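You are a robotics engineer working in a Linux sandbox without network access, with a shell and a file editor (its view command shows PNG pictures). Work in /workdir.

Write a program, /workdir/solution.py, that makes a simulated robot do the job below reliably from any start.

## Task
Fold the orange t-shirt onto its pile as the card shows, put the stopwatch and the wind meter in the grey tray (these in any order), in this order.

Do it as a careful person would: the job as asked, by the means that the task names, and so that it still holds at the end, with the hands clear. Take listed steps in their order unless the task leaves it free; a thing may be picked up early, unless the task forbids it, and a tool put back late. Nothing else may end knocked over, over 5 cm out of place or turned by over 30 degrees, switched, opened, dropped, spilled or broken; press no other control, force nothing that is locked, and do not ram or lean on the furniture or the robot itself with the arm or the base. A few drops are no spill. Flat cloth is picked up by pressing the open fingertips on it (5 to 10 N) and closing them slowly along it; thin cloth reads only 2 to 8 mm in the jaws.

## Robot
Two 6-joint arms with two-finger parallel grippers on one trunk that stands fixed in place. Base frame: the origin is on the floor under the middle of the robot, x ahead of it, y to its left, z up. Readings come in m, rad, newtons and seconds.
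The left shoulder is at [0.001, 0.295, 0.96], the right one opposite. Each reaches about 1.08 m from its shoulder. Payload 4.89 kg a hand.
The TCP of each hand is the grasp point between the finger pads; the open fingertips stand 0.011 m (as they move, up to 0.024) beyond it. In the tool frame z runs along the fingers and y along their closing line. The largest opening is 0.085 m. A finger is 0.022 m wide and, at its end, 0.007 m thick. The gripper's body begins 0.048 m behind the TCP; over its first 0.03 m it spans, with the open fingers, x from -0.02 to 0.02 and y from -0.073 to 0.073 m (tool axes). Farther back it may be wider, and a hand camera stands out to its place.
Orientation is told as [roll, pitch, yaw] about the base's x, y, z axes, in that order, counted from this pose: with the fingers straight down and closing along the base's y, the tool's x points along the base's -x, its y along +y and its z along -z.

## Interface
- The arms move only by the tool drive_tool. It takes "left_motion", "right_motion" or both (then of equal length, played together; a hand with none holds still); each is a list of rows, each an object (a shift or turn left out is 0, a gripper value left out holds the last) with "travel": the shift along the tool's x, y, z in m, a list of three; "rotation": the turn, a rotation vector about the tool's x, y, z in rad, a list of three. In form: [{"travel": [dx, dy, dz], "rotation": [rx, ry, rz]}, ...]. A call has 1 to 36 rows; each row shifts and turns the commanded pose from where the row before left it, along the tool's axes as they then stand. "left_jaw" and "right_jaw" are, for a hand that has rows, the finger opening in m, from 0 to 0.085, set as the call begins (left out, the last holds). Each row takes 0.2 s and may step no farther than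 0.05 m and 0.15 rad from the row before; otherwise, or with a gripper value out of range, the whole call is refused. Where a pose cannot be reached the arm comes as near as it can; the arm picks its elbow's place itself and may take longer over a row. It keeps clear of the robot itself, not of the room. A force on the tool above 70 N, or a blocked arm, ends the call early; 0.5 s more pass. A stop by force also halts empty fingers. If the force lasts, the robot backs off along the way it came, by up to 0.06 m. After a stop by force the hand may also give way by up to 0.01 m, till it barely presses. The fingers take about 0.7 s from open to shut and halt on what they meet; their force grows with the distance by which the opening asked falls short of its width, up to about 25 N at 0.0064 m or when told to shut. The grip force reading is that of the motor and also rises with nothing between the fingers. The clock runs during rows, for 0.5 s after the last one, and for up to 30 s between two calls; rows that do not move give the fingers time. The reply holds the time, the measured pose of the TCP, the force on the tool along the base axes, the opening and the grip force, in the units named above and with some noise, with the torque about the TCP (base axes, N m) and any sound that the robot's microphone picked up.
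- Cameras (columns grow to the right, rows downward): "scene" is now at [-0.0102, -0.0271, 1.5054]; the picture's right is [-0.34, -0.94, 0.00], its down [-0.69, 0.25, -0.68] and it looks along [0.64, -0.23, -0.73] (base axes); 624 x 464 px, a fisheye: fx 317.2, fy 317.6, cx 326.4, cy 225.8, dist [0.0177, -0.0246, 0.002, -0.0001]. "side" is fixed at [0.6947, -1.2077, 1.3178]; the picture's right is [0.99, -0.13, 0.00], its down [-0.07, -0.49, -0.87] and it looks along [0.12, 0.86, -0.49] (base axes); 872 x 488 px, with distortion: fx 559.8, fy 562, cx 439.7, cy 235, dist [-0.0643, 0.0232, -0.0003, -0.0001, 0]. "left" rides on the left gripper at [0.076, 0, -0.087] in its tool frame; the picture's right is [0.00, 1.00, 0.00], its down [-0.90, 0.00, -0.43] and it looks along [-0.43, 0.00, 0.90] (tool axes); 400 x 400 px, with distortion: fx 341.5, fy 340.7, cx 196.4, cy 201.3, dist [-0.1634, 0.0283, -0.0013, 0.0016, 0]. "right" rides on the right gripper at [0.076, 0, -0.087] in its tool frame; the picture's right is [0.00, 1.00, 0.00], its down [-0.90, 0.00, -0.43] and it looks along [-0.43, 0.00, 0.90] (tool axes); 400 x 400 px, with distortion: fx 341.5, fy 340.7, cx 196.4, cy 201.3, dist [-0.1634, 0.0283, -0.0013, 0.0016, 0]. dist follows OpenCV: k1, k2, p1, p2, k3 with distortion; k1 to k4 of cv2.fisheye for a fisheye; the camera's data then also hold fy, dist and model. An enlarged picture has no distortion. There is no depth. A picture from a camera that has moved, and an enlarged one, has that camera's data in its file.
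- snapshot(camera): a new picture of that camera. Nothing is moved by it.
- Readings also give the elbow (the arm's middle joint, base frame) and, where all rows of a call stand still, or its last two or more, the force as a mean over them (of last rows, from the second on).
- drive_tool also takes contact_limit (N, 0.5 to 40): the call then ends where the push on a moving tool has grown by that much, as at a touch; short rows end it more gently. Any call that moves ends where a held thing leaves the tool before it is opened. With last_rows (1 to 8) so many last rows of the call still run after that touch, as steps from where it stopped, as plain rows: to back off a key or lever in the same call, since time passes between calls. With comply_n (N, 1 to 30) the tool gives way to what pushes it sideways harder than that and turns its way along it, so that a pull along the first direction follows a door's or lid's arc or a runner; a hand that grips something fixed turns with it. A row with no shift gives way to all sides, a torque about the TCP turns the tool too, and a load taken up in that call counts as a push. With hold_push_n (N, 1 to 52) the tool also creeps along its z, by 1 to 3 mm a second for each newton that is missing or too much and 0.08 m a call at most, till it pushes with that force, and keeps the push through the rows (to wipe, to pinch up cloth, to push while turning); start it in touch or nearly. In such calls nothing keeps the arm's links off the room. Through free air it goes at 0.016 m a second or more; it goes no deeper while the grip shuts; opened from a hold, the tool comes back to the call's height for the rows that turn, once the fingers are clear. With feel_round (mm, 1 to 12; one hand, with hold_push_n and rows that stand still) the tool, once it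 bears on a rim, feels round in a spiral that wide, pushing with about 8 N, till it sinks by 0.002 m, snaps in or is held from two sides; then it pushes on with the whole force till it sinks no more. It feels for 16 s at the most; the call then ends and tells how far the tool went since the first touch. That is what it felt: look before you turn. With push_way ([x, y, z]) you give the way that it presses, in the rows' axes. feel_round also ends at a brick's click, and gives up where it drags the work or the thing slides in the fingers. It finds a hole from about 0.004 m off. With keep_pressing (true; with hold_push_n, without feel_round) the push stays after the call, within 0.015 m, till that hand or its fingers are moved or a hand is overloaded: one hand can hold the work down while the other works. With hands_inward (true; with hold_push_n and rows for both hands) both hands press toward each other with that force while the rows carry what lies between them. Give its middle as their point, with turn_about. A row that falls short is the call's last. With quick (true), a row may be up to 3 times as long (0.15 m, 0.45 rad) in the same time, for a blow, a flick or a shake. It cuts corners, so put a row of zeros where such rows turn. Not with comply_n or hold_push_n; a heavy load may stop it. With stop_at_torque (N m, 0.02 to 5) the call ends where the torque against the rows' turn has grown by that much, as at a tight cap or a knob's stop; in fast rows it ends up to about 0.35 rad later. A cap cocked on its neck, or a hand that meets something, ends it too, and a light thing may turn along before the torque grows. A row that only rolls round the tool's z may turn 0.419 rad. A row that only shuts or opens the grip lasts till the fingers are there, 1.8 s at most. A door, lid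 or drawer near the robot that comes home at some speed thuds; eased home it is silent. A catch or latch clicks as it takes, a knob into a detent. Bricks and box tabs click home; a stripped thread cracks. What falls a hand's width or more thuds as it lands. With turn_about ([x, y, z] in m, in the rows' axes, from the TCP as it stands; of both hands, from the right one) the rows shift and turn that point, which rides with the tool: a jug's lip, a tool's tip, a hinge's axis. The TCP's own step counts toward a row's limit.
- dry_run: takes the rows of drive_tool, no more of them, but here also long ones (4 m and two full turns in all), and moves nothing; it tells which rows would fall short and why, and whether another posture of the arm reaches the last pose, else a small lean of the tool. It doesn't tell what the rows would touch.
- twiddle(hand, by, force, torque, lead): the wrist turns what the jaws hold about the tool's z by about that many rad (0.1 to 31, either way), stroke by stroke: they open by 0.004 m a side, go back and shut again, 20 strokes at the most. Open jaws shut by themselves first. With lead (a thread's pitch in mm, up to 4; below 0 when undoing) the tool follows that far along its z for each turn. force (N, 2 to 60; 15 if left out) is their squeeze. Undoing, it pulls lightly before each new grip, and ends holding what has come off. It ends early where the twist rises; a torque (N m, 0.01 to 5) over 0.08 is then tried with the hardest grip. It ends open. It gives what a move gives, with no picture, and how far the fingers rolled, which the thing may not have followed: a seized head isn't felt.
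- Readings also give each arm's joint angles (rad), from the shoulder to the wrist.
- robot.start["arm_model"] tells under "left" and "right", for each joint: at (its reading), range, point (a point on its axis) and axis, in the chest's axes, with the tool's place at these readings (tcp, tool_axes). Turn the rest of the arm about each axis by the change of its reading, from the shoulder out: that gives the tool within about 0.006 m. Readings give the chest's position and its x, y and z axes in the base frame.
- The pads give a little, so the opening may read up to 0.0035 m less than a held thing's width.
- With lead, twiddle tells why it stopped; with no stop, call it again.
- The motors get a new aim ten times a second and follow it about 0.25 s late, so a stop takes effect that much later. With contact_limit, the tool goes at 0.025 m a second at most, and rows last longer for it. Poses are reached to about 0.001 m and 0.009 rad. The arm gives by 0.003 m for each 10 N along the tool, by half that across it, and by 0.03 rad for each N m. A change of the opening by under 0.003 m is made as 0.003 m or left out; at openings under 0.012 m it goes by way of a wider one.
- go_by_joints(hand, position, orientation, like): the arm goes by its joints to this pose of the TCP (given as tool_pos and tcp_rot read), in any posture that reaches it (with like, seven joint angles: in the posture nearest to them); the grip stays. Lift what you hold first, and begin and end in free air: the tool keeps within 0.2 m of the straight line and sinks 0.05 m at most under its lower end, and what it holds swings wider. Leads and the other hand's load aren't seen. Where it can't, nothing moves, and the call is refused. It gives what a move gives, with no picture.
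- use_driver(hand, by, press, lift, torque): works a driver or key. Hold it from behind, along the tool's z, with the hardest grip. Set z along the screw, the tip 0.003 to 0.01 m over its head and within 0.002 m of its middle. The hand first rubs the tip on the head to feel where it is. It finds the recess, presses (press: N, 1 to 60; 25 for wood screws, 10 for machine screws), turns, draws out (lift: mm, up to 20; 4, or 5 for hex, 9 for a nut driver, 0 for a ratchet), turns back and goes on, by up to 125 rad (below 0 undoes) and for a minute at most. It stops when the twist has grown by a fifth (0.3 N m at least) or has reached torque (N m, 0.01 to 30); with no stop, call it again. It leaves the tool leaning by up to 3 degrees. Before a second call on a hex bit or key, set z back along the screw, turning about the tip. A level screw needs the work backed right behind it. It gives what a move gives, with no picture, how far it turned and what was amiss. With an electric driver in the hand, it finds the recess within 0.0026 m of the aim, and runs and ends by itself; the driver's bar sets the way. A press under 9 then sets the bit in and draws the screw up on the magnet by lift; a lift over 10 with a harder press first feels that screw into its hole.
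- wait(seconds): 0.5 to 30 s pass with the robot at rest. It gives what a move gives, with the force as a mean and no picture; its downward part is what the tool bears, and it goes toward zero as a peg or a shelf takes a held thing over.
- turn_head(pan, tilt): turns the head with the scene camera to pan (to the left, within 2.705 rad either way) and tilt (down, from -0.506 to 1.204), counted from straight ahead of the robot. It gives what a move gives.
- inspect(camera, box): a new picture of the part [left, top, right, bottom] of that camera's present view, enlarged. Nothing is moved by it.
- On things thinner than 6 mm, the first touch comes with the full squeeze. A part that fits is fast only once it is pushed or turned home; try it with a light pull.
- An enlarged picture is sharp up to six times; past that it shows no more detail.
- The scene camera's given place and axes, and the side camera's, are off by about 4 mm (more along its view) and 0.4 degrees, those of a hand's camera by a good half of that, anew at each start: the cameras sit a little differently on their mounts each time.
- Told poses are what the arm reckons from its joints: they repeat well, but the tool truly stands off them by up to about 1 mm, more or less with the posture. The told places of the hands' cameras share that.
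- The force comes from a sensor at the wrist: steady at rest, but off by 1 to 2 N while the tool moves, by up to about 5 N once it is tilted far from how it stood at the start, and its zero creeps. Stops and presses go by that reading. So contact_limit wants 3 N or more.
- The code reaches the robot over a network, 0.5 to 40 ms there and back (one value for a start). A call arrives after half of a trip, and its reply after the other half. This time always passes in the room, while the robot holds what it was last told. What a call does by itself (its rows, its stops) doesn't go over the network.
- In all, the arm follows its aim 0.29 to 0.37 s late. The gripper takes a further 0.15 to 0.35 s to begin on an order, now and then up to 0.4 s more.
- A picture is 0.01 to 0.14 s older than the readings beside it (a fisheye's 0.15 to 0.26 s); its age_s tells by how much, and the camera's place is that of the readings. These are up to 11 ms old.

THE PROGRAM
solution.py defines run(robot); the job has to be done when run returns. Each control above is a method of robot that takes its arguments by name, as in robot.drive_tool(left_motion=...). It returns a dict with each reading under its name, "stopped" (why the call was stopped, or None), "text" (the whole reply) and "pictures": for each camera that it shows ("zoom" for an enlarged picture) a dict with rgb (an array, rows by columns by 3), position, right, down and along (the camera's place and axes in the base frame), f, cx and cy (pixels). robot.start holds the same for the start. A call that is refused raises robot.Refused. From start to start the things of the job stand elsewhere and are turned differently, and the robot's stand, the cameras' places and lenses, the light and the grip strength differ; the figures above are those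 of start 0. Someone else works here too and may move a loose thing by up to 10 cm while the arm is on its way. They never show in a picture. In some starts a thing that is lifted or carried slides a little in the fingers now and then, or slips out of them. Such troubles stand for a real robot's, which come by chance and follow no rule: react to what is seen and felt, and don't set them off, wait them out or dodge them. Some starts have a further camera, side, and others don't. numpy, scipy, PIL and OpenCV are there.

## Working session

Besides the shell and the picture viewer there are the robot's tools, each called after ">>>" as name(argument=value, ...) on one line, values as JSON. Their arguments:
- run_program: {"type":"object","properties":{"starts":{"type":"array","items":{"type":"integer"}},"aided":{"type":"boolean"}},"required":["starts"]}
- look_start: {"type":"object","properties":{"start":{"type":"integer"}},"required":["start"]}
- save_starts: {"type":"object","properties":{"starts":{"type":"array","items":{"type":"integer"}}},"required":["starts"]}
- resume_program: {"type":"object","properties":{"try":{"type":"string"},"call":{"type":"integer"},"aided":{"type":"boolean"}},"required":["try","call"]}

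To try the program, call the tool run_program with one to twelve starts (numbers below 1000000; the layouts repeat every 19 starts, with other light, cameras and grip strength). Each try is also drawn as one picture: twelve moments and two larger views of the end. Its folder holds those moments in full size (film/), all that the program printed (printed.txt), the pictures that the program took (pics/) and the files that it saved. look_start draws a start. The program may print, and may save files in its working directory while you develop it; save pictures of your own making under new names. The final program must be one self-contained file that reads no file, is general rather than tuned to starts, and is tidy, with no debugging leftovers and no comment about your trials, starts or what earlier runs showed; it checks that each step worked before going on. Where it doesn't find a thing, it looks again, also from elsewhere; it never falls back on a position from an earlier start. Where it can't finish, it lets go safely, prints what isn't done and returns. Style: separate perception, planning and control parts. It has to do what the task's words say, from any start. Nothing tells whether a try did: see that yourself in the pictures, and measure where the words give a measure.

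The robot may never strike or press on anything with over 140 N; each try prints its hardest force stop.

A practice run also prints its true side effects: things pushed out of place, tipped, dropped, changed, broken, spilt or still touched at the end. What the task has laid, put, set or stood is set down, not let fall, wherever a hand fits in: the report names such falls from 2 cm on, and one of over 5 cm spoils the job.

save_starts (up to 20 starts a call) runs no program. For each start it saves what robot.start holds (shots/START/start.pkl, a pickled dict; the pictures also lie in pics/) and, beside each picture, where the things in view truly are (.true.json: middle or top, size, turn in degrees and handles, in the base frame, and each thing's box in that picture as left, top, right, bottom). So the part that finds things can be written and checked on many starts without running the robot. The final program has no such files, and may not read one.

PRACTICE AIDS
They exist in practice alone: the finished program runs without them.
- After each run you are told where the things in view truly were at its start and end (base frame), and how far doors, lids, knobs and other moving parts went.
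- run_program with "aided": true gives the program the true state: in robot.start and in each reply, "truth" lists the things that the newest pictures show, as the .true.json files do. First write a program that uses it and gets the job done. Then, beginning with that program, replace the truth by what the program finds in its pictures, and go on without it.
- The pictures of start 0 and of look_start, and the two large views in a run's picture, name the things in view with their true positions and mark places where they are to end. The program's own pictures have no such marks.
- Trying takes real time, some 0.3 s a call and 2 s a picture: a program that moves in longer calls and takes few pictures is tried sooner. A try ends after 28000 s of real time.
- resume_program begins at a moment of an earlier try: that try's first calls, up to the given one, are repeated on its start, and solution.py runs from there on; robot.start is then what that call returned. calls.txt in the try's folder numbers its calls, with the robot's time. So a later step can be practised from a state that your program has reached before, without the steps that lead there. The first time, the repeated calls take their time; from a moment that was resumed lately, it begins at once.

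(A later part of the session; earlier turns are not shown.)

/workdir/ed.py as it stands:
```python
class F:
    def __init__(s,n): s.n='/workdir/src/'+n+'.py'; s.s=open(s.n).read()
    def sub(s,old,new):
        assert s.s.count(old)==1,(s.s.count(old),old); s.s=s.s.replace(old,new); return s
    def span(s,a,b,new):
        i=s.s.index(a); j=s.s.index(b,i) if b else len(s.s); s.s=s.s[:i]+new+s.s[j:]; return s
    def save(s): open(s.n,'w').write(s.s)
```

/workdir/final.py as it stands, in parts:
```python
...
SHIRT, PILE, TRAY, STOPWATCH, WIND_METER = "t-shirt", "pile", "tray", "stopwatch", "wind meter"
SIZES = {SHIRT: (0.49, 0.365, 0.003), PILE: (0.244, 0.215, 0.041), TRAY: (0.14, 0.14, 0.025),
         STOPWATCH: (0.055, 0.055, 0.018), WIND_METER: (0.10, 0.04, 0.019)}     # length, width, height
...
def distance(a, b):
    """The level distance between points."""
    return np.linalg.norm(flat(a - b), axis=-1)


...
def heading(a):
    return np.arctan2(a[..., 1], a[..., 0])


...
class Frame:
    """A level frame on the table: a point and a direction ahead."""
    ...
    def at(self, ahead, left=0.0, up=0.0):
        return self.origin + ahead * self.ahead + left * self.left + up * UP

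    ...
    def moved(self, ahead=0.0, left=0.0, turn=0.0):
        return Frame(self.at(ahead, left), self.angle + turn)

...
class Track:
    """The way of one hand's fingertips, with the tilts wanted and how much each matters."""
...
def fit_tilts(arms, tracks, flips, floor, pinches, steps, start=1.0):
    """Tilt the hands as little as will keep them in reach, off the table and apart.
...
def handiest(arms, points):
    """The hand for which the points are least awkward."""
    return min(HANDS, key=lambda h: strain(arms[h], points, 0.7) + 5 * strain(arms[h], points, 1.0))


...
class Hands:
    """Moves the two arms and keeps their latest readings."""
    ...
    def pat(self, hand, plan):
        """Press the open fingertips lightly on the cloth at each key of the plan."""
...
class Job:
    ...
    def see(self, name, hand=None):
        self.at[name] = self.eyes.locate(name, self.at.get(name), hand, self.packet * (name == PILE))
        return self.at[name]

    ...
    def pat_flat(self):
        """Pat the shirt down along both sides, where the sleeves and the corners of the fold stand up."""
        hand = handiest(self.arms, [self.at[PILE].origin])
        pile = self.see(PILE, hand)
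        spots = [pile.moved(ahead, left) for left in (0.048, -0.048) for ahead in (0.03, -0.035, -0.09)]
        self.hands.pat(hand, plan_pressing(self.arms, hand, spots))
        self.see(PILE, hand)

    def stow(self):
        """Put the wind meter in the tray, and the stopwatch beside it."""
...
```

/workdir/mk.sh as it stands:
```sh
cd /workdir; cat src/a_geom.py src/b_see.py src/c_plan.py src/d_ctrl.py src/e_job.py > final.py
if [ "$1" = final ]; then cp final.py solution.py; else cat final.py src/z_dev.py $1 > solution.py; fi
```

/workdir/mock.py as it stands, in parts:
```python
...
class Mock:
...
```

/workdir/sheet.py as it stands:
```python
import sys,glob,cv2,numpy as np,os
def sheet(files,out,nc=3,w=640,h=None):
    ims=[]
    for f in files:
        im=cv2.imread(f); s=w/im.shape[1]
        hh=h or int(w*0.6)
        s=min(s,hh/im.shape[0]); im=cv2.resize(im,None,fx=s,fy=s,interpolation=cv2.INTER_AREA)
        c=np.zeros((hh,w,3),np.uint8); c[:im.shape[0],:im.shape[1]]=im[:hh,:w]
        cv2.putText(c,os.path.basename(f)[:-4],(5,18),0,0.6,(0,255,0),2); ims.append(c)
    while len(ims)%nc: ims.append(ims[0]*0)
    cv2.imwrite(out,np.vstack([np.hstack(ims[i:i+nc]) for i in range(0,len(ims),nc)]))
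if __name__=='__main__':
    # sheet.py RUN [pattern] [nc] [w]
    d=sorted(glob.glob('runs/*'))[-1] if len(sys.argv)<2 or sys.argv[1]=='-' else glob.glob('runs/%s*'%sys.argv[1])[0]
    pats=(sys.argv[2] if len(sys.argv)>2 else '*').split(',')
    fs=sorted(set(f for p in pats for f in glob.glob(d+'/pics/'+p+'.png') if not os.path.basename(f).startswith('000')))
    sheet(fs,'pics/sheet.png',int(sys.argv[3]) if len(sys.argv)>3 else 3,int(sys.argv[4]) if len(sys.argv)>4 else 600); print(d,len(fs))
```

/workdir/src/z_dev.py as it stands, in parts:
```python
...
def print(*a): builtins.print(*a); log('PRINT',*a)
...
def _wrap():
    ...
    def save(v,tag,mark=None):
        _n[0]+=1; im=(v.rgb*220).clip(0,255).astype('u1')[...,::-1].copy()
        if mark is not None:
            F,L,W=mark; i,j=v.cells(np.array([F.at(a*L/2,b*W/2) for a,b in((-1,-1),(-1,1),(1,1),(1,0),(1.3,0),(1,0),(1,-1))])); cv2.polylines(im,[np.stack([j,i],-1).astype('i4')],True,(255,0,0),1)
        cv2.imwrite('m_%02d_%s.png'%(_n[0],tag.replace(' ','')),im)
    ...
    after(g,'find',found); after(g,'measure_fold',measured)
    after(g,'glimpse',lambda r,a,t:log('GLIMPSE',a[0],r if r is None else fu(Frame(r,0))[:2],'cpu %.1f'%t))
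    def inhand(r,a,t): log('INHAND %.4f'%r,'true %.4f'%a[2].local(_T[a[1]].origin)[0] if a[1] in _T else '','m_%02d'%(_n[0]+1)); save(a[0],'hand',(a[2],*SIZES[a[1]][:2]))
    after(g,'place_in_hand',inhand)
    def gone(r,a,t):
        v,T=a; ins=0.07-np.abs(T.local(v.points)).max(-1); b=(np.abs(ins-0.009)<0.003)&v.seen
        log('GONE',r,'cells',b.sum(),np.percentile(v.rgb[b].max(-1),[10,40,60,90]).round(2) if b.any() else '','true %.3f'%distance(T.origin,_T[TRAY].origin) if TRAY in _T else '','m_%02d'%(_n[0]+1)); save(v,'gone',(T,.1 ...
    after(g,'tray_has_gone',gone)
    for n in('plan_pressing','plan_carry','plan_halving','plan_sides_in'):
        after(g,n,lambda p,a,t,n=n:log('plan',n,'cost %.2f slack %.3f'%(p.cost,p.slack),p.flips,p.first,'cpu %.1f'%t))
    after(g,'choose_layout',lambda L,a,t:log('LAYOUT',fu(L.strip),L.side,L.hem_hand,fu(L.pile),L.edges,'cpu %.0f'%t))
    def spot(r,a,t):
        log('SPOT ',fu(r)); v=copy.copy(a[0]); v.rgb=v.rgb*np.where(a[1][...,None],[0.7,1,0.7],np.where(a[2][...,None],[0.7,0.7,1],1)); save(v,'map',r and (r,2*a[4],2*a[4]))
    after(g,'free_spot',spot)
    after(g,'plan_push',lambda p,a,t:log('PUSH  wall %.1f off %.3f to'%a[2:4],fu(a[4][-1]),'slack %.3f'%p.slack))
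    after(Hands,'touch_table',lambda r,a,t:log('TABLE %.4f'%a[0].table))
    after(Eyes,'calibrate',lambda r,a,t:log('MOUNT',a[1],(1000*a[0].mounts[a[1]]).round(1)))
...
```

```bash
cd /workdir && export OMP_NUM_THREADS=1 OPENBLAS_NUM_THREADS=1 && PYTHONPATH=. python3 - <<'E'
from ed import F
f=F('c_plan')
f.sub('''def grips(name''','''def plan_patting(arms, hand, pile):
    """The open fingertips pat along both sides of the shirt on the pile, where the sleeves and the fold's corners stand up."""
    tips = [pile.at(ahead, left, SIZES[PILE][2]) for left in (0.048, -0.048) for ahead in (0.025, -0.035, -0.09)]
    return fit_tilts(arms, {hand: Track(tips, pile.ahead, 0, 0, 30, 0.4)}, {hand: 1}, pile.origin[2] + 0.01, len(tips), 40)


def grips(name''')
f.save()
f=F('e_job')
f.span('''    def pat_flat(self):''','''    def stow(self):''','''    def pat_flat(self):
        """Pat the shirt down on its pile."""
        hand = handiest(self.arms, [self.at[PILE].origin])
        self.hands.pat(hand, plan_patting(self.arms, hand, self.see(PILE, hand)))
        self.see(PILE, hand)

''')
f.save()
E
sed -i "s/for n in('plan_pressing',/for n in('plan_patting','plan_pressing',/" src/z_dev.py; sh mk.sh; grep -n -A8 "def pat_flat" final.py; python3 - <<'E'
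import sys; sys.path.insert(0,'.')
from mock import *
exec(open('final.py').read())
for k in range(19):
    s=Mock(k); H=Hands(s); th={t['name']:t for t in s.start['truth'] if 'centre' in t}; t=th['orange t-shirt']; c=np.array(t['own_corners']); hem=(c[0]+c[1])/2; hem[2]=0.74
    U=Frame(hem,heading(np.array(t['neck'])-hem)).moved(-0.609); P=U.moved(0.975,0.40)
    h=handiest(H.arms,[P.origin]); p=plan_patting(H.arms,h,P); print(k,h,'d %.2f'%distance(P.origin,H.arms[h].base),'cost %.2f slack %.3f'%(p.cost,p.slack),p.tilts.reshape(2,-1).round(2).tolist())
E
```

```text
1595:    def pat_flat(self):
1596-        """Pat the shirt down on its pile."""
1597-        hand = handiest(self.arms, [self.at[PILE].origin])
1598-        self.hands.pat(hand, plan_patting(self.arms, hand, self.see(PILE, hand)))
1599-        self.see(PILE, hand)
1600-
1601-    def stow(self):
1602-        """Put the wind meter in the tray, and the stopwatch beside it."""
1603-        for _ in range(14):
0 left d 0.95 cost 0.04 slack -0.000 [[-0.0, -0.0, -0.0, -0.0, -0.0, -0.0], [0.21, 0.23, 0.26, 0.31, 0.27, 0.25]]
1 left d 0.95 cost 0.04 slack -0.000 [[-0.0, -0.0, -0.0, -0.0, -0.0, -0.0], [0.21, 0.23, 0.26, 0.31, 0.27, 0.25]]
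2 left d 0.95 cost 0.04 slack -0.000 [[-0.0, -0.0, -0.0, -0.0, -0.0, -0.0], [0.21, 0.23, 0.26, 0.31, 0.27, 0.26]]
3 left d 0.95 cost 0.04 slack -0.000 [[-0.0, -0.0, -0.0, -0.0, -0.0, -0.0], [0.21, 0.23, 0.26, 0.31, 0.27, 0.26]]
4 left d 0.96 cost 0.06 slack -0.000 [[-0.0, -0.0, -0.0, -0.0, -0.0, -0.0], [0.27, 0.29, 0.33, 0.4, 0.35, 0.33]]
5 left d 0.95 cost 0.04 slack -0.000 [[-0.0, -0.0, -0.0, -0.0, -0.0, -0.0], [0.21, 0.23, 0.26, 0.31, 0.27, 0.26]]
6 left d 0.98 cost 1.47 slack -0.004 [[-0.0, -0.0, -0.0, -0.02, -0.0, -0.0], [0.33, 0.36, 0.41, 0.48, 0.43, 0.4]]
7 left d 0.96 cost 0.06 slack -0.000 [[-0.0, -0.0, -0.0, -0.0, -0.0, -0.0], [0.27, 0.29, 0.33, 0.4, 0.35, 0.33]]
8 left d 0.64 cost 0.00 slack 0.044 [[0.0, 0.0, 0.0, 0.0, 0.0, 0.0], [0.0, 0.0, 0.0, 0.0, 0.0, 0.0]]
9 left d 0.95 cost 0.04 slack -0.000 [[-0.0, -0.0, -0.0, -0.0, -0.0, -0.0], [0.21, 0.23, 0.26, 0.31, 0.27, 0.25]]
10 left d 0.96 cost 0.06 slack -0.000 [[-0.0, -0.0, -0.0, -0.0, -0.0, -0.0], [0.27, 0.29, 0.33, 0.4, 0.35, 0.33]]
11 left d 0.64 cost 0.00 slack 0.044 [[0.0, 0.0, 0.0, 0.0, 0.0, 0.0], [0.0, 0.0, 0.0, 0.0, 0.0, 0.0]]
12 left d 0.95 cost 0.04 slack -0.000 [[-0.0, -0.0, -0.0, -0.0, -0.0, -0.0], [0.21, 0.23, 0.26, 0.31, 0.27, 0.25]]
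13 left d 0.64 cost 0.00 slack 0.044 [[0.0, 0.0, 0.0, 0.0, 0.0, 0.0], [0.0, 0.0, 0.0, 0.0, 0.0, 0.0]]
14 left d 0.95 cost 0.04 slack -0.000 [[-0.0, -0.0, -0.0, -0.0, -0.0, -0.0], [0.21, 0.23, 0.26, 0.31, 0.27, 0.26]]
15 left d 0.95 cost 0.04 slack -0.000 [[-0.0, -0.0, -0.0, -0.0, -0.0, -0.0], [0.21, 0.23, 0.26, 0.31, 0.27, 0.26]]
16 left d 0.95 cost 0.04 slack -0.000 [[-0.0, -0.0, -0.0, -0.0, -0.0, -0.0], [0.21, 0.23, 0.26, 0.31, 0.27, 0.26]]
17 left d 0.98 cost 1.49 slack -0.004 [[-0.0, -0.0, -0.0, -0.02, -0.0, -0.0], [0.33, 0.36, 0.41, 0.48, 0.43, 0.4]]
18 left d 0.96 cost 0.06 slack -0.000 [[-0.0, -0.0, -0.0, -0.0, -0.0, -0.0], [0.27, 0.29, 0.33, 0.4, 0.35, 0.33]]
```

```bash
cd /workdir && export OMP_NUM_THREADS=1 OPENBLAS_NUM_THREADS=1 && PYTHONPATH=. python3 - <<'E'
from ed import F
f=F('c_plan')
f.sub("pile.origin[2] + 0.01, len(tips), 40)","pile.origin[2] + 0.01, 0, 40)")
f.save()
E
sh mk.sh; for k in 6 13; do (SLIP=0.2 python3 mock4.py $k | tail -1) & done; wait; grep -E "WARN|PRINT S|Trace|plan_patt" /tmp/m/{6,13}/log.txt; python3 -c "print([(n,n%19) for n in (127,146,29,163,184,179,201,207,209,213,218,224)])"
```

```text
WORLD 6 {'pile': ([0.974, 0.41, 1], [0.975, 0.413, -2]), 'tray': ([0.718, 0.33, 2], [0.718, 0.33, 2]), 'stopwatch': ([0.825, -0.267, 36], [0.72, 0.293, 92]), 'wind meter': ([0.696, -0.265, -178], [0.712, 0.359, -178])} t 354 cpu 73
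WORLD 13 {'pile': ([0.977, 0.41, 1], [0.978, 0.409, 2]), 'tray': ([0.701, 0.314, 2], [0.701, 0.314, 2]), 'stopwatch': ([0.83, -0.232, -20], [0.71, 0.356, -72]), 'wind meter': ([0.891, -0.337, 85], [0.697, 0.285, 2])} t 502 cpu 85
/tmp/m/6/log.txt:plan plan_patting cost 0.08 slack -0.000 {'left': 1} None cpu 0.0
/tmp/m/13/log.txt:plan plan_patting cost 0.00 slack 0.102 {'left': 1} None cpu 0.0
[(127, 13), (146, 13), (29, 10), (163, 11), (184, 13), (179, 8), (201, 11), (207, 17), (209, 0), (213, 4), (218, 9), (224, 15)]
```

>>> run_program(starts=[127,146,29,163,184,179,201,207,209,213,218,224], aided=true)

```text
start 127: the program ran to its end; ended at 660 s after 236 calls; force stops 0; side effects: none; picture: runs/038_start127/film.png
truly, at the start (base frame, m): orange t-shirt middle [0.742, 0.487, 0.742], its own corners (two of the hem, then the upper outer ends) [[0.429, 0.433, 0.742], [0.687, 0.175, 0.743], [1.026, 0.383, 0.743], [0.637, 0.771, 0.743]], the middle of its top edge [0.9, 0.646, 0.742], 100% lying open; stopwatch middle [0.875, 0.29, 0.749], turned -65.0 degrees; grey tray top [0.398, 0.585, 0.744], turned -43.0 degrees; wind meter middle [0.992, 0.259, 0.749], turned 40.0 degrees; open day tray middle [0.398, 0.585, 0.752], turned -43.0 degrees; spare servo pack middle [0.481, -0.396, 0.74], turned 39.0 degrees; spare receiver pack middle [0.573, -0.304, 0.74], turned 50.0 degrees; folded orange t-shirt middle [0.525, 0.846, 0.771], turned -44.0 degrees; folded orange t-shirt middle [0.528, 0.856, 0.75], turned -46.0 degrees
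truly, at the end (base frame, m): orange t-shirt middle [0.52, 0.839, 0.793], its own corners (two of the hem, then the upper outer ends) [[0.547, 0.944, 0.786], [0.6, 0.859, 0.797], [0.54, 0.909, 0.794], [0.585, 0.884, 0.788]], the middle of its top edge [0.603, 0.934, 0.774], 29% lying open; stopwatch middle [0.377, 0.607, 0.753], turned -133.0 degrees; grey tray top [0.399, 0.587, 0.744], turned -43.0 degrees; wind meter middle [0.42, 0.567, 0.753], turned -43.0 degrees
truly, parts that move: blue tool box lid turns from 0 (shut) to 100 (open) degrees: -0 at the start, -0 to -0 on the way, -0 at the end

start 146: the program ran to its end; ended at 641 s after 235 calls; force stops 0; side effects: none; picture: runs/038_start146/film.png
truly, at the start (base frame, m): orange t-shirt middle [0.742, 0.487, 0.742], its own corners (two of the hem, then the upper outer ends) [[0.429, 0.433, 0.742], [0.687, 0.175, 0.743], [1.026, 0.383, 0.743], [0.637, 0.771, 0.743]], the middle of its top edge [0.9, 0.646, 0.742], 100% lying open; stopwatch middle [0.875, 0.29, 0.749], turned -65.0 degrees; grey tray top [0.398, 0.585, 0.744], turned -43.0 degrees; wind meter middle [0.992, 0.259, 0.749], turned 40.0 degrees; open day tray middle [0.398, 0.585, 0.752], turned -43.0 degrees; spare receiver pack middle [0.573, -0.304, 0.74], turned 50.0 degrees; folded orange t-shirt middle [0.525, 0.846, 0.771], turned -44.0 degrees; folded orange t-shirt middle [0.528, 0.856, 0.75], turned -46.0 degrees
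truly, at the end (base frame, m): orange t-shirt middle [0.515, 0.849, 0.793], its own corners (two of the hem, then the upper outer ends) [[0.538, 0.959, 0.786], [0.595, 0.879, 0.793], [0.517, 0.921, 0.802], [0.55, 0.876, 0.79]], the middle of its top edge [0.584, 0.953, 0.772], 28% lying open; stopwatch middle [0.378, 0.603, 0.753], turned -128.0 degrees; grey tray top [0.397, 0.584, 0.744], turned -43.0 degrees; wind meter middle [0.419, 0.565, 0.753], turned -43.0 degrees
truly, parts that move: blue tool box lid turns from 0 (shut) to 100 (open) degrees: -0 at the start, -0 to -0 on the way, -0 at the end

start 29: the program ran to its end; ended at 496 s after 180 calls; force stops 0; side effects: none; picture: runs/038_start29/film.png
truly, at the start (base frame, m): orange t-shirt middle [0.869, -0.28, 0.742], its own corners (two of the hem, then the upper outer ends) [[0.609, -0.097, 0.742], [0.61, -0.462, 0.743], [0.996, -0.554, 0.743], [0.996, -0.005, 0.743]], the middle of its top edge [1.093, -0.28, 0.742], 100% lying open; stopwatch middle [0.796, -0.565, 0.749], turned -108.0 degrees; grey tray top [0.733, 0.056, 0.744], turned -102.0 degrees; wind meter middle [0.689, -0.679, 0.749], turned -102.0 degrees; spare receiver pack middle [0.19, -0.72, 0.74], turned 5.0 degrees; open day tray middle [0.733, 0.056, 0.752], turned -102.0 degrees; spare servo pack middle [0.06, -0.72, 0.74], turned -6.0 degrees
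truly, at the end (base frame, m): orange t-shirt middle [0.95, 0.131, 0.794], its own corners (two of the hem, then the upper outer ends) [[1.019, 0.153, 0.788], [1.032, 0.123, 0.795], [1.012, 0.178, 0.805], [1.003, 0.137, 0.787]], the middle of its top edge [1.078, 0.125, 0.774], 28% lying open; stopwatch middle [0.73, 0.028, 0.753], turned 170.0 degrees; grey tray top [0.734, 0.055, 0.744], turned -102.0 degrees; wind meter middle [0.738, 0.083, 0.753], turned -102.0 degrees; spare receiver pack middle [0.19, -0.72, 0.74], turned 5.0 degrees
truly, parts that move: blue tool box lid turns from 0 (shut) to 100 (open) degrees: -0 at the start, -0 to -0 on the way, -0 at the end

start 163: the program ran to its end; ended at 639 s after 235 calls; force stops 0; side effects: none; picture: runs/038_start163/film.png
truly, at the start (base frame, m): orange t-shirt middle [0.706, 0.523, 0.742], its own corners (two of the hem, then the upper outer ends) [[0.394, 0.468, 0.742], [0.652, 0.21, 0.743], [0.99, 0.418, 0.743], [0.602, 0.806, 0.743]], the middle of its top edge [0.865, 0.681, 0.742], 100% lying open; stopwatch middle [0.982, 0.229, 0.749], turned 21.0 degrees; grey tray top [0.347, 0.62, 0.744], turned -45.0 degrees; wind meter middle [0.889, 0.19, 0.749], turned -137.0 degrees; spare servo pack middle [0.445, -0.361, 0.74], turned 39.0 degrees; open day tray middle [0.347, 0.62, 0.752], turned -45.0 degrees; spare receiver pack middle [0.537, -0.269, 0.74], turned 50.0 degrees
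truly, at the end (base frame, m): orange t-shirt middle [0.483, 0.879, 0.793], its own corners (two of the hem, then the upper outer ends) [[0.527, 0.975, 0.788], [0.571, 0.906, 0.785], [0.483, 0.943, 0.796], [0.516, 0.929, 0.786]], the middle of its top edge [0.564, 0.973, 0.775], 29% lying open; stopwatch middle [0.327, 0.64, 0.753], turned 48.0 degrees; grey tray top [0.347, 0.621, 0.744], turned -45.0 degrees; wind meter middle [0.366, 0.599, 0.753], turned 135.0 degrees
truly, parts that move: blue tool box lid turns from 0 (shut) to 100 (open) degrees: -0 at the start, -0 to -0 on the way, -0 at the end; blue tool box latch turns from 0 (shut) to 80 (open) degrees: -0 at the start, -0 to -0 on the way, -0 at the end

start 184: the program ran to its end; ended at 777 s after 298 calls; force stops 0; side effects: none; picture: runs/038_start184/film.png
truly, at the start (base frame, m): orange t-shirt middle [0.742, 0.487, 0.742], its own corners (two of the hem, then the upper outer ends) [[0.429, 0.433, 0.742], [0.687, 0.175, 0.743], [1.026, 0.383, 0.743], [0.637, 0.771, 0.743]], the middle of its top edge [0.9, 0.646, 0.742], 100% lying open; stopwatch middle [0.875, 0.29, 0.749], turned -65.0 degrees; grey tray top [0.398, 0.585, 0.744], turned -43.0 degrees; wind meter middle [0.992, 0.259, 0.749], turned 40.0 degrees; open day tray middle [0.398, 0.585, 0.752], turned -43.0 degrees; folded orange t-shirt middle [0.525, 0.846, 0.771], turned -44.0 degrees; spare receiver pack middle [0.573, -0.304, 0.74], turned 50.0 degrees; folded orange t-shirt middle [0.528, 0.856, 0.75], turned -46.0 degrees
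truly, at the end (base frame, m): orange t-shirt middle [0.531, 0.825, 0.793], its own corners (two of the hem, then the upper outer ends) [[0.557, 0.925, 0.786], [0.644, 0.84, 0.792], [0.559, 0.895, 0.793], [0.576, 0.848, 0.786]], the middle of its top edge [0.618, 0.918, 0.776], 29% lying open; stopwatch middle [0.378, 0.605, 0.753], turned -133.0 degrees; grey tray top [0.4, 0.585, 0.744], turned -43.0 degrees; wind meter middle [0.42, 0.564, 0.753], turned -43.0 degrees
truly, parts that move: blue tool box lid turns from 0 (shut) to 100 (open) degrees: -0 at the start, -0 to -0 on the way, -0 at the end

start 179: the program ran to its end; ended at 625 s after 234 calls; force stops 0; side effects: none; picture: runs/038_start179/film.png
truly, at the start (base frame, m): orange t-shirt middle [0.706, 0.523, 0.742], its own corners (two of the hem, then the upper outer ends) [[0.394, 0.468, 0.742], [0.652, 0.21, 0.743], [0.99, 0.418, 0.743], [0.602, 0.806, 0.743]], the middle of its top edge [0.865, 0.681, 0.742], 100% lying open; stopwatch middle [0.801, 0.263, 0.749], turned -46.0 degrees; grey tray top [0.351, 0.669, 0.744], turned -49.0 degrees; wind meter middle [0.847, 0.154, 0.749], turned 101.0 degrees; open day tray middle [0.351, 0.669, 0.752], turned -49.0 degrees; folded orange t-shirt middle [0.49, 0.882, 0.771], turned -44.0 degrees; folded orange t-shirt middle [0.493, 0.891, 0.75], turned -46.0 degrees; bearing block middle [0.311, 0.997, 0.746], turned -45.0 degrees; spare receiver pack middle [0.537, -0.269, 0.74], turned 50.0 degrees; swash plate middle [0.382, 1.025, 0.749], turned -45.0 degrees
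truly, at the end (base frame, m): orange t-shirt middle [0.48, 0.878, 0.793], its own corners (two of the hem, then the upper outer ends) [[0.504, 0.986, 0.786], [0.559, 0.893, 0.792], [0.501, 0.945, 0.8], [0.51, 0.928, 0.786]], the middle of its top edge [0.566, 0.972, 0.778], 29% lying open; stopwatch middle [0.334, 0.691, 0.753], turned -135.0 degrees; grey tray top [0.352, 0.67, 0.744], turned -49.0 degrees; wind meter middle [0.37, 0.647, 0.753], turned 131.0 degrees
truly, parts that move: blue tool box lid turns from 0 (shut) to 100 (open) degrees: -0 at the start, -0 to -0 on the way, -0 at the end

start 201: the program ran to its end; ended at 726 s after 272 calls; force stops 0; side effects: none; picture: runs/038_start201/film.png
truly, at the start (base frame, m): orange t-shirt middle [0.706, 0.523, 0.742], its own corners (two of the hem, then the upper outer ends) [[0.394, 0.468, 0.742], [0.652, 0.21, 0.743], [0.99, 0.418, 0.743], [0.602, 0.806, 0.743]], the middle of its top edge [0.865, 0.681, 0.742], 100% lying open; stopwatch middle [0.982, 0.229, 0.749], turned 21.0 degrees; grey tray top [0.347, 0.62, 0.744], turned -45.0 degrees; wind meter middle [0.889, 0.19, 0.749], turned -137.0 degrees; open day tray middle [0.347, 0.62, 0.752], turned -45.0 degrees; folded orange t-shirt middle [0.49, 0.882, 0.771], turned -44.0 degrees; folded orange t-shirt middle [0.493, 0.891, 0.75], turned -46.0 degrees; spare receiver pack middle [0.537, -0.269, 0.74], turned 50.0 degrees
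truly, at the end (base frame, m): orange t-shirt middle [0.478, 0.877, 0.791], its own corners (two of the hem, then the upper outer ends) [[0.514, 0.961, 0.787], [0.603, 0.885, 0.784], [0.516, 0.953, 0.792], [0.536, 0.897, 0.787]], the middle of its top edge [0.571, 0.97, 0.772], 29% lying open; stopwatch middle [0.327, 0.64, 0.753], turned 40.0 degrees; grey tray top [0.347, 0.62, 0.744], turned -46.0 degrees; wind meter middle [0.366, 0.599, 0.753], turned 134.0 degrees
truly, parts that move: blue tool box lid turns from 0 (shut) to 100 (open) degrees: -0 at the start, -0 to -0 on the way, -0 at the end; blue tool box latch turns from 0 (shut) to 80 (open) degrees: -0 at the start, -0 to -0 on the way, -0 at the end

start 207: the program ran to its end; ended at 366 s after 116 calls; force stops 0; side effects: none; picture: runs/038_start207/film.png
truly, at the start (base frame, m): orange t-shirt middle [0.869, -0.33, 0.742], its own corners (two of the hem, then the upper outer ends) [[0.609, -0.147, 0.742], [0.61, -0.512, 0.743], [0.996, -0.604, 0.743], [0.996, -0.055, 0.743]], the middle of its top edge [1.093, -0.33, 0.742], 100% lying open; stopwatch middle [0.831, -0.614, 0.749], turned -75.0 degrees; grey tray top [0.708, 0.016, 0.744], turned -85.0 degrees; wind meter middle [0.847, -0.721, 0.749], turned 128.0 degrees; open day tray middle [0.708, 0.016, 0.752], turned -85.0 degrees
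truly, at the end (base frame, m): orange t-shirt middle [0.945, 0.095, 0.798], its own corners (two of the hem, then the upper outer ends) [[1.042, 0.17, 0.791], [1.01, 0.075, 0.797], [0.994, 0.105, 0.792], [1.026, 0.074, 0.8]], the middle of its top edge [1.074, 0.108, 0.782], 29% lying open; stopwatch middle [0.831, -0.614, 0.749], turned -75.0 degrees; grey tray top [0.712, 0.016, 0.744], turned -85.0 degrees; wind meter middle [0.847, -0.721, 0.749], turned 128.0 degrees; spare receiver pack middle [0.19, -0.77, 0.74], turned 5.0 degrees; spare servo pack middle [0.06, -0.77, 0.74], turned -6.0 degrees
truly, parts that move: blue tool box lid turns from 0 (shut) to 100 (open) degrees: -0 at the start, -0 to -0 on the way, -0 at the end
Stopped because the shirt lies untidily on the pile, 0.25 by 0.21 m
Not done: folding the t-shirt onto its pile; putting the wind meter in the tray; putting the stopwatch in the tray

start 209: the program ran to its end; ended at 487 s after 181 calls; force stops 0; side effects: none; picture: runs/038_start209/film.png
truly, at the start (base frame, m): orange t-shirt middle [0.869, -0.23, 0.742], its own corners (two of the hem, then the upper outer ends) [[0.609, -0.047, 0.742], [0.609, -0.412, 0.743], [0.996, -0.504, 0.743], [0.996, 0.045, 0.743]], the middle of its top edge [1.093, -0.23, 0.742], 100% lying open; stopwatch middle [0.806, -0.457, 0.749], turned -58.0 degrees; grey tray top [0.738, 0.119, 0.744], turned -106.0 degrees; wind meter middle [0.794, -0.681, 0.749], turned 108.0 degrees; open day tray middle [0.738, 0.119, 0.752], turned -106.0 degrees
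truly, at the end (base frame, m): orange t-shirt middle [0.958, 0.182, 0.795], its own corners (two of the hem, then the upper outer ends) [[1.027, 0.218, 0.786], [1.053, 0.15, 0.785], [1.013, 0.236, 0.8], [1.022, 0.213, 0.789]], the middle of its top edge [1.088, 0.174, 0.769], 27% lying open; stopwatch middle [0.733, 0.091, 0.753], turned -20.0 degrees; grey tray top [0.74, 0.118, 0.744], turned -106.0 degrees; wind meter middle [0.75, 0.145, 0.753], turned 74.0 degrees; spare receiver pack middle [0.19, -0.67, 0.74], turned 5.0 degrees
truly, parts that move: blue tool box lid turns from 0 (shut) to 100 (open) degrees: -0 at the start, -0 to -0 on the way, -0 at the end

start 213: the program ran to its end; ended at 540 s after 203 calls; force stops 0; side effects: none; picture: runs/038_start213/film.png
truly, at the start (base frame, m): orange t-shirt middle [0.869, -0.28, 0.742], its own corners (two of the hem, then the upper outer ends) [[0.609, -0.097, 0.742], [0.61, -0.462, 0.743], [0.996, -0.554, 0.743], [0.996, -0.005, 0.743]], the middle of its top edge [1.093, -0.28, 0.742], 100% lying open; stopwatch middle [0.759, -0.508, 0.749], turned -118.0 degrees; grey tray top [0.698, 0.044, 0.744], turned -93.0 degrees; wind meter middle [0.833, -0.644, 0.749], turned 173.0 degrees; open day tray middle [0.698, 0.044, 0.752], turned -93.0 degrees; spare receiver pack middle [0.19, -0.72, 0.74], turned 5.0 degrees
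truly, at the end (base frame, m): orange t-shirt middle [0.954, 0.126, 0.794], its own corners (two of the hem, then the upper outer ends) [[1.044, 0.178, 0.786], [1.042, 0.104, 0.786], [1.025, 0.165, 0.804], [1.01, 0.122, 0.79]], the middle of its top edge [1.081, 0.134, 0.779], 29% lying open; stopwatch middle [0.698, 0.018, 0.753], turned -178.0 degrees; grey tray top [0.7, 0.045, 0.744], turned -93.0 degrees; wind meter middle [0.7, 0.075, 0.753], turned 87.0 degrees; spare receiver pack middle [0.19, -0.72, 0.74], turned 5.0 degrees
truly, parts that move: blue tool box lid turns from 0 (shut) to 100 (open) degrees: -0 at the start, -0 to -0 on the way, -0 at the end

start 218: the program ran to its end; ended at 519 s after 188 calls; force stops 0; side effects: none; picture: runs/038_start218/film.png
truly, at the start (base frame, m): orange t-shirt middle [0.869, -0.23, 0.742], its own corners (two of the hem, then the upper outer ends) [[0.609, -0.047, 0.742], [0.609, -0.412, 0.743], [0.996, -0.504, 0.743], [0.996, 0.045, 0.743]], the middle of its top edge [1.093, -0.23, 0.742], 100% lying open; stopwatch middle [0.87, -0.603, 0.749], turned -178.0 degrees; grey tray top [0.737, 0.119, 0.744], turned -91.0 degrees; wind meter middle [0.699, -0.548, 0.749], turned -177.0 degrees; open day tray middle [0.737, 0.119, 0.752], turned -91.0 degrees; spare receiver pack middle [0.19, -0.67, 0.74], turned 5.0 degrees
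truly, at the end (base frame, m): orange t-shirt middle [0.953, 0.188, 0.794], its own corners (two of the hem, then the upper outer ends) [[1.026, 0.242, 0.786], [1.033, 0.175, 0.79], [1.003, 0.242, 0.803], [1.003, 0.196, 0.786]], the middle of its top edge [1.083, 0.189, 0.775], 29% lying open; stopwatch middle [0.739, 0.092, 0.753], turned -176.0 degrees; grey tray top [0.74, 0.12, 0.744], turned -90.0 degrees; wind meter middle [0.741, 0.15, 0.753], turned -90.0 degrees; spare receiver pack middle [0.19, -0.67, 0.74], turned 5.0 degrees
truly, parts that move: blue tool box lid turns from 0 (shut) to 100 (open) degrees: -0 at the start, -0 to -0 on the way, -0 at the end

start 224: the program ran to its end; ended at 533 s after 194 calls; force stops 0; side effects: none; picture: runs/038_start224/film.png
truly, at the start (base frame, m): orange t-shirt middle [0.869, -0.23, 0.742], its own corners (two of the hem, then the upper outer ends) [[0.609, -0.047, 0.742], [0.609, -0.412, 0.743], [0.996, -0.504, 0.743], [0.996, 0.045, 0.743]], the middle of its top edge [1.093, -0.23, 0.742], 100% lying open; stopwatch middle [0.834, -0.461, 0.749], turned -56.0 degrees; grey tray top [0.74, 0.121, 0.744], turned -95.0 degrees; wind meter middle [0.698, -0.619, 0.749], turned -129.0 degrees; open day tray middle [0.74, 0.121, 0.752], turned -95.0 degrees; spare receiver pack middle [0.19, -0.67, 0.74], turned 5.0 degrees
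truly, at the end (base frame, m): orange t-shirt middle [0.954, 0.182, 0.794], its own corners (two of the hem, then the upper outer ends) [[1.042, 0.266, 0.784], [1.028, 0.158, 0.787], [1.02, 0.221, 0.797], [1.0, 0.182, 0.794]], the middle of its top edge [1.081, 0.184, 0.779], 29% lying open; stopwatch middle [0.739, 0.093, 0.753], turned 0.0 degrees; grey tray top [0.742, 0.119, 0.744], turned -95.0 degrees; wind meter middle [0.745, 0.149, 0.753], turned -95.0 degrees; spare receiver pack middle [0.19, -0.67, 0.74], turned 5.0 degrees
truly, parts that move: blue tool box lid turns from 0 (shut) to 100 (open) degrees: -0 at the start, -0 to -0 on the way, -0 at the end
```

```bash
cd /workdir/runs; for d in 038*; do echo -n "$d: "; grep -E "^LAYOUT" $d/log.txt | cut -c8-36 | tr '\n' ' '; grep -E "^TRUE" $d/log.txt | (tee /tmp/x >/dev/null; head -1 /tmp/x; tail -2 /tmp/x) | sed -E 's/TRUE  top ([0-9.]+) (\[[^]]*\]).*(\[[^]]*\])\]$/\1 \2 n \3 |/' | tr '\n' ' '; echo -n " pinches $(grep -c '^set_jaws<pinch' $d/log.txt)"; echo; done; grep -vE "^(travel<picture|GLIMPSE)" 038_start207/log.txt | sed -n '25,100p' | cut -c1-220
```

```text
038_start127: [0.792, -0.208, 60] -1 right  0.045 [-22.   2.] n [103, 16, 2] | 0.042 [-0.  6.] n [126, 10, -5] | 0.033 [-0.  6.] n [126, 10, -7] |  pinches 2
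038_start146: [0.792, -0.208, 60] -1 right  0.038 [-23.   5.] n [102, 23, 2] | 0.041 [1. 5.] n [126, 11, -8] | 0.031 [1. 5.] n [126, 12, -9] |  pinches 2
038_start163: [0.792, -0.208, 60] -1 right  0.037 [-23.   1.] n [103, 9, 2] | 0.037 [ 1. -0.] n [124, 1, -6] | 0.030 [1. 1.] n [125, 1, -6] |  pinches 2
038_start179: [0.792, -0.208, 60] -1 right  0.040 [-25.   1.] n [101, 4, 2] | 0.042 [-2.  1.] n [125, -4, -3] | 0.032 [-2.  1.] n [125, -5, -3] |  pinches 2
038_start184: [0.763, -0.194, 67] -1 right  0.041 [-21.  -1.] n [105, 7, 2] | 0.040 [-2. -7.] n [125, -6, -3] | 0.034 [-1. -6.] n [126, -7, -5] |  pinches 2
038_start201: [0.792, -0.208, 60] -1 right  0.037 [-21.  -8.] n [111, -12, 2] | 0.036 [ -1. -11.] n [130, -20, -9] | 0.031 [-3. -9.] n [128, -18, -9] |  pinches 3
038_start207: [0.854, 0.14, 0] 1 left [0.84 0.038 [-19.   9.] n [109, 5, 2] | 0.038 [-13.   9.] n [115, 4, 2] | 0.039 [-11.  10.] n [119, 5, 1] |  pinches 3
038_start209: [0.854, 0.035, 0] -1 left [0. 0.042 [-14.   2.] n [120, -14, 1] | 0.042 [-1. -1.] n [129, -16, -11] | 0.038 [-0. -1.] n [129, -18, -12] |  pinches 3
038_start213: [0.854, 0.105, 0] -1 left [0. 0.040 [-13.  -3.] n [114, 0, 2] | 0.040 [-3. -4.] n [124, -1, -3] | 0.032 [-3. -4.] n [124, 0, -2] |  pinches 3
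038_start218: [0.854, 0.035, 0] -1 left [0. 0.046 [-15.   5.] n [115, -2, 2] | 0.045 [-4.  3.] n [127, -7, -5] | 0.034 [-3.  4.] n [127, -6, -6] |  pinches 3
038_start224: [0.854, 0.035, 0] -1 left [0. 0.042 [-12.  -1.] n [115, -7, 2] | 0.042 [-2. -1.] n [126, -7, -2] | 0.034 [-1. -1.] n [126, -6, -2] |  pinches 3
038_start29: [0.854, 0.105, 0] -1 left [0. 0.041 [-12.   1.] n [117, -11, 2] | 0.041 [-2.  0.] n [127, -13, -7] | 0.034 [-1.  0.] n [127, -13, -7] |  pinches 3
plan plan_carry cost 0.00 slack 0.071 {'left': 1} left cpu 0.0
travel<approach t=136.4 r=288 |l [0.644, 0.01, 0.886] F[-0.2, -0.6, -0.2] op 0.0853 g 0 |r [0.214, -0.811, 1.159] F[-0.4, 0.3, -0.3] op 0.0853 g 0 
take<carry t=138.1 r=291 |l [0.642, 0.011, 0.806] F[-0.8, 0.2, 0.0] op 0.0312 g 0 
feel<take t=139.9 r=293 |l [0.644, 0.011, 0.776] F[0.1, 0.1, 0.4] op 0.0312 g 0 
set_jaws<take t=141.5 r=294 |l [0.644, 0.011, 0.776] F[0.0, -0.2, 0.5] op 0.0027 g 30 
<genexpr><convey t=144.9 r=300 |l [0.644, 0.28, 0.782] F[-0.3, -0.2, -0.9] op 0.0027 g 30 
<genexpr><convey t=147.3 r=305 |l [0.644, 0.459, 0.782] F[-0.2, -0.4, -0.6] op 0.0027 g 29 
lower<carry t=148.3 r=306 |l [0.642, 0.459, 0.782] F[0.0, -0.4, -1.5] op 0.0027 g 30 
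feel<lower t=149.6 r=308 |l [0.643, 0.459, 0.776] F[-0.8, -0.6, 0.5] op 0.0027 g 29 [('stopped', "stopped in row 4 (left hand): the force on the tool changed by as much as was asked; the commanded pose now lies on the ro
feel<lower t=150.7 r=310 |l [0.643, 0.459, 0.776] F[-1.6, -0.2, 1.3] op 0.0027 g 30 [('stopped', "stopped in row 3 (left hand): the force on the tool changed by as much as was asked; the commanded pose now lies on the ro
set_jaws<release t=152.1 r=311 |l [0.643, 0.459, 0.776] F[-0.8, 0.1, 0.1] op 0.0300 g 0 
release<carry t=153.3 r=313 |l [0.643, 0.459, 0.836] F[-0.1, 0.2, -0.7] op 0.0300 g 0 
FOUND tray [0.709, 0.797, 5] err [-1.  1.] 0 m_13
FOUND t-shirt [0.851, 0.001, 0]  m_14
plan plan_sides_in cost 0.54 slack -0.000 {'left': -1, 'right': 1} left cpu 0.4
travel<pinch t=176.2 r=345 |l [0.616, -0.152, 0.876] F[0.0, 0.1, 0.1] op 0.0365 g 0 |r [0.224, -0.807, 1.162] F[0.2, 0.1, 0.0] op 0.0853 g 0 
travel<pinch t=177.8 r=350 |l [0.637, -0.23, 0.78] F[-0.7, -0.3, 0.4] op 0.0365 g 0 |r [0.212, -0.812, 1.16] F[-0.4, 0.0, 0.3] op 0.0853 g 0 
pinch<pinch_both t=178.6 r=355 |l [0.633, -0.233, 0.767] F[-0.1, 0.1, 1.0] op 0.0365 g 1 
set_jaws<pinch t=184.5 r=406 |l [0.633, -0.234, 0.768] F[0.4, 0.8, 5.8] op 0.0035 g 13 
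pinch_both<fold_sides t=185.3 r=414 |l [0.633, -0.231, 0.771] F[0.1, -0.1, -0.1] op 0.0035 g 13 
travel<pinch t=193.7 r=503 |r [1.007, -0.268, 0.872] F[0.2, -0.7, -1.7] op 0.0360 g 0 
travel<pinch t=195.2 r=521 |r [1.047, -0.235, 0.785] F[0.6, 0.0, -1.2] op 0.0360 g 0 
pinch<pinch_both t=196.0 r=530 |r [1.045, -0.233, 0.769] F[0.0, -0.7, -1.1] op 0.0360 g 0 
set_jaws<pinch t=198.4 r=563 |r [1.048, -0.233, 0.768] F[-1.2, -0.7, 6.9] op 0.0032 g 34 
lay_cloth<fold_sides t=203.3 r=620 |l [0.632, -0.092, 1.153] F[0.7, 0.0, -0.7] op 0.0035 g 13 |r [1.038, -0.1, 1.14] F[0.9, -1.0, -2.9] op 0.0032 g 34 
lay_cloth<fold_sides t=206.6 r=653 |l [0.632, -0.309, 0.961] F[0.0, 0.3, -0.5] op 0.0035 g 13 |r [1.047, -0.317, 0.959] F[0.4, -0.6, -1.3] op 0.0032 g 34 
lay_cloth<fold_sides t=210.7 r=696 |l [0.631, -0.091, 0.775] F[0.3, 0.2, 0.1] op 0.0035 g 13 |r [1.041, -0.101, 0.773] F[1.5, -0.7, -0.9] op 0.0032 g 34 
set_jaws<lay_cloth t=212.1 r=707 |l [0.631, -0.091, 0.775] F[0.3, 0.6, 0.2] op 0.0185 g 0 |r [1.041, -0.101, 0.771] F[1.5, -0.2, -2.0] op 0.0180 g 0 
lay_cloth<fold_sides t=213.9 r=716 |l [0.631, -0.054, 0.872] F[0.4, 1.1, -0.2] op 0.0185 g 0 |r [1.041, -0.066, 0.868] F[1.2, -0.8, -2.5] op 0.0180 g 0 
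FOLD  [0.857, 0.15, 2] L 0.487 W 0.195 out 0.003 m_15
FOUND pile [0.964, 0.409, 1] err [-5. -0.] 0 top [0.969, 0.409, 1] low [0.977, 0.413, -1] m_16
plan plan_pressing cost 0.02 slack -0.000 {'left': 1} left cpu 0.1
travel<slide t=239.1 r=743 |l [0.963, 0.078, 0.816] F[-0.6, 0.7, -0.3] op 0.0800 g 0 |r [0.212, -0.812, 1.159] F[-1.0, 0.1, 0.1] op 0.0853 g 0 
slide<fetch_pile t=240.3 r=746 |l [0.962, 0.077, 0.796] F[-1.5, 1.0, 1.7] op 0.0805 g 1 
set_jaws<slide t=242.5 r=752 |l [0.966, 0.077, 0.789] F[-7.8, 0.5, 17.2] op 0.0825 g 9 
slide<fetch_pile t=245.2 r=760 |l [0.848, 0.082, 0.786] F[11.2, -1.0, 28.0] op 0.0840 g 15 
slide<fetch_pile t=246.8 r=764 |l [0.843, 0.082, 0.828] F[0.3, 0.3, -0.1] op 0.0853 g 0 
FOUND pile [0.846, 0.413, 0] err [-4.  2.] -1 top [0.851, 0.412, 1] low [0.86, 0.416, -2] m_17
FOLD  [0.847, 0.412, 1] L 0.228 W 0.201 out 0.001 m_18
plan plan_halving cost 0.38 slack -0.000 {'right': 1, 'left': -1} left cpu 0.5
travel<pinch t=261.2 r=783 |l [0.84, -0.125, 0.782] F[0.1, 0.5, 0.3] op 0.0605 g 0 |r [0.845, -0.235, 0.781] F[-0.9, 0.3, 0.1] op 0.0605 g 0 
pinch<pinch_both t=262.1 r=788 |l [0.841, -0.123, 0.767] F[-0.3, 0.5, 0.2] op 0.0605 g 0 |r [0.846, -0.238, 0.767] F[-1.2, 0.5, 0.2] op 0.0605 g 0 
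set_jaws<pinch t=265.5 r=861 |l [0.842, -0.124, 0.77] F[-0.1, -0.5, 6.4] op 0.0092 g 34 |r [0.847, -0.237, 0.769] F[0.0, 0.3, 6.5] op 0.0073 g 20 
lay_cloth<fold_onto_pile t=266.5 r=883 |r [0.843, -0.24, 0.81] F[-0.8, 1.5, -0.9] op 0.0067 g 20 |l [0.838, -0.122, 0.809] F[-0.3, -1.0, -0.1] op 0.0092 g 34 
lay_cloth<fold_onto_pile t=272.6 r=1001 |r [0.971, 0.026, 1.083] F[0.6, 0.7, -2.7] op 0.0067 g 20 |l [0.976, 0.145, 1.086] F[-0.2, -0.1, -0.5] op 0.0088 g 34 
lay_cloth<fold_onto_pile t=277.0 r=1115 |r [0.722, 0.029, 0.808] F[2.2, 0.3, -2.7] op 0.0067 g 20 |l [0.721, 0.143, 0.81] F[-1.5, -1.4, 2.0] op 0.0080 g 30 
set_jaws<lay_cloth t=278.2 r=1153 |l [0.721, 0.143, 0.809] F[-1.6, 0.0, -0.6] op 0.0240 g 0 |r [0.722, 0.029, 0.808] F[1.8, -0.6, -3.2] op 0.0235 g 0 
lay_cloth<fold_onto_pile t=280.2 r=1183 |r [0.668, 0.03, 0.898] F[0.8, 0.1, -2.4] op 0.0235 g 0 |l [0.67, 0.142, 0.899] F[-0.7, 0.2, -0.9] op 0.0240 g 0 
FOLD  [0.843, 0.418, -1] L 0.249 W 0.208 out 0.030 m_19
TRUE  top 0.038 [-19.   9.] [[87, 70, 9], [43, -19, 17], [30, 13, 11], [58, -22, 19], [109, 5, 2]]
PRINT Stopped because the shirt lies untidily on the pile, 0.25 by 0.21 m
PUSH  wall 0.0 off -0.005 to [0.964, 0.409, 1] slack 0.066
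travel<push t=294.6 r=1201 |l [0.687, 0.079, 0.852] F[0.1, 0.1, -0.6] op 0.0848 g 0 |r [0.214, -0.812, 1.16] F[-0.5, 0.9, 0.1] op 0.0853 g 0 
feel<push t=299.3 r=1207 |l [0.688, 0.077, 0.756] F[0.0, 0.0, -0.2] op 0.0848 g 0 
push<push_pile t=304.4 r=1312 |l [0.792, 0.072, 0.756] F[0.1, -0.4, -1.0] op 0.0848 g 0 [('stopped', "stopped in row 8 (left hand): the force on the tool changed by as much as was asked; the commanded pose now lies on th
rise<push t=305.6 r=1336 |l [0.791, 0.072, 0.845] F[-0.3, -0.3, -1.1] op 0.0848 g 0 
FOUND pile [0.918, 0.422, 2] err [-4.  9.] -2 top [0.922, 0.413, 4] low [0.931, 0.419, 1] m_20
TRUE  top 0.038 [-13.   9.] [[93, 70, 10], [48, -19, 16], [36, 13, 11], [64, -22, 19], [115, 4, 2]]
PUSH  wall 0.0 off 0.007 to [0.964, 0.416, 1] slack 0.066
travel<push t=312.6 r=1352 |l [0.758, 0.092, 0.85] F[-0.9, -0.3, -0.5] op 0.0848 g 0 |r [0.212, -0.812, 1.161] F[-0.7, 0.3, -0.2] op 0.0853 g 0 
feel<push t=317.1 r=1357 |l [0.758, 0.092, 0.758] F[-0.4, -0.3, 0.0] op 0.0848 g 0 
push<push_pile t=320.6 r=1403 |l [0.828, 0.089, 0.756] F[-0.6, -0.2, -0.9] op 0.0848 g 0 
push<push_pile t=322.1 r=1414 |l [0.805, 0.089, 0.851] F[-0.6, -0.2, -0.6] op 0.0848 g 0 
FOUND pile [0.954, 0.427, 6] err [-2. 10.] -2 top [0.956, 0.418, 8] low [0.965, 0.428, 5] m_21
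TRUE  top 0.039 [-11.  10.] [[96, 70, 10], [51, -19, 16], [39, 13, 11], [67, -22, 19], [119, 5, 1]]
FOUND tray [0.709, 0.797, 5] err [-1.  1.] 0 m_22
plan plan_carry cost 0.00 slack 0.071 {'left': 1} left cpu 0.0
travel<approach t=336.4 r=1434 |l [0.643, 0.459, 0.886] F[-0.3, -0.2, 0.1] op 0.0848 g 0 |r [0.213, -0.812, 1.16] F[-0.5, 0.0, 0.0] op 0.0853 g 0 
take<carry t=338.1 r=1436 |l [0.643, 0.46, 0.806] F[-0.3, 0.4, 0.1] op 0.0312 g 0 
feel<take t=340.1 r=1439 |l [0.642, 0.46, 0.776] F[-0.1, -0.1, -0.1] op 0.0312 g 0 
set_jaws<take t=341.9 r=1441 |l [0.642, 0.46, 0.776] F[-0.3, -0.1, 0.2] op 0.0027 g 29 
<genexpr><convey t=345.3 r=1447 |l [0.643, 0.19, 0.782] F[-0.4, -0.1, -1.7] op 0.0027 g 29 
<genexpr><convey t=347.7 r=1450 |l [0.642, 0.011, 0.782] F[-0.7, 0.1, -1.6] op 0.0027 g 30 
lower<carry t=348.8 r=1452 |l [0.643, 0.01, 0.783] F[0.0, 0.4, -1.1] op 0.0027 g 30 
feel<lower t=350.0 r=1454 |l [0.643, 0.011, 0.776] F[-0.1, 0.0, 0.3] op 0.0027 g 29 [('stopped', "stopped in row 3 (left hand): the force on the tool changed by as much as was asked; the commanded pose now lies on the ro
feel<lower t=351.1 r=1455 |l [0.643, 0.011, 0.776] F[0.0, -0.7, 0.4] op 0.0027 g 29 [('stopped', "stopped in row 3 (left hand): the force on the tool changed by as much as was asked; the commanded pose now lies on the ro
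```

```bash
cd /workdir && ls runs/038_start207/pics/*.png | tr '\n' ' '; python3 - <<'E'
from sheet import sheet
import glob
R='runs/038_start207/'
fs=sorted(glob.glob(R+'pics/*_left.png'))[-6:-1]
sheet([R+'m_15_fold.png',R+'m_18_fold.png',R+'m_19_fold.png',R+'m_21_pile.png']+fs[:4],'/tmp/s.png',4,420,420)
E
```

```text
runs/038_start207/pics/000_left.png runs/038_start207/pics/000_right.png runs/038_start207/pics/000_scene.png runs/038_start207/pics/000_side.png runs/038_start207/pics/005_scene.png runs/038_start207/pics/007_scene.png runs/038_start207/pics/009_scene.png runs/038_start207/pics/012_right.png runs/038_start207/pics/014_right.png runs/038_start207/pics/017_right.png runs/038_start207/pics/021_left.png runs/038_start207/pics/024_left.png runs/038_start207/pics/032_left.png runs/038_start207/pics/035_left.png runs/038_start207/pics/039_right.png runs/038_start207/pics/042_right.png runs/038_start207/pics/045_left.png runs/038_start207/pics/061_left.png runs/038_start207/pics/064_right.png runs/038_start207/pics/085_right.png runs/038_start207/pics/088_left.png runs/038_start207/pics/096_left.png runs/038_start207/pics/099_left.png runs/038_start207/pics/111_left.png runs/038_start207/pics/118_left.png runs/038_start207/pics/125_left.png runs/038_start207/pics/127_left.png runs/038_start207/pics/142_left.png 
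```

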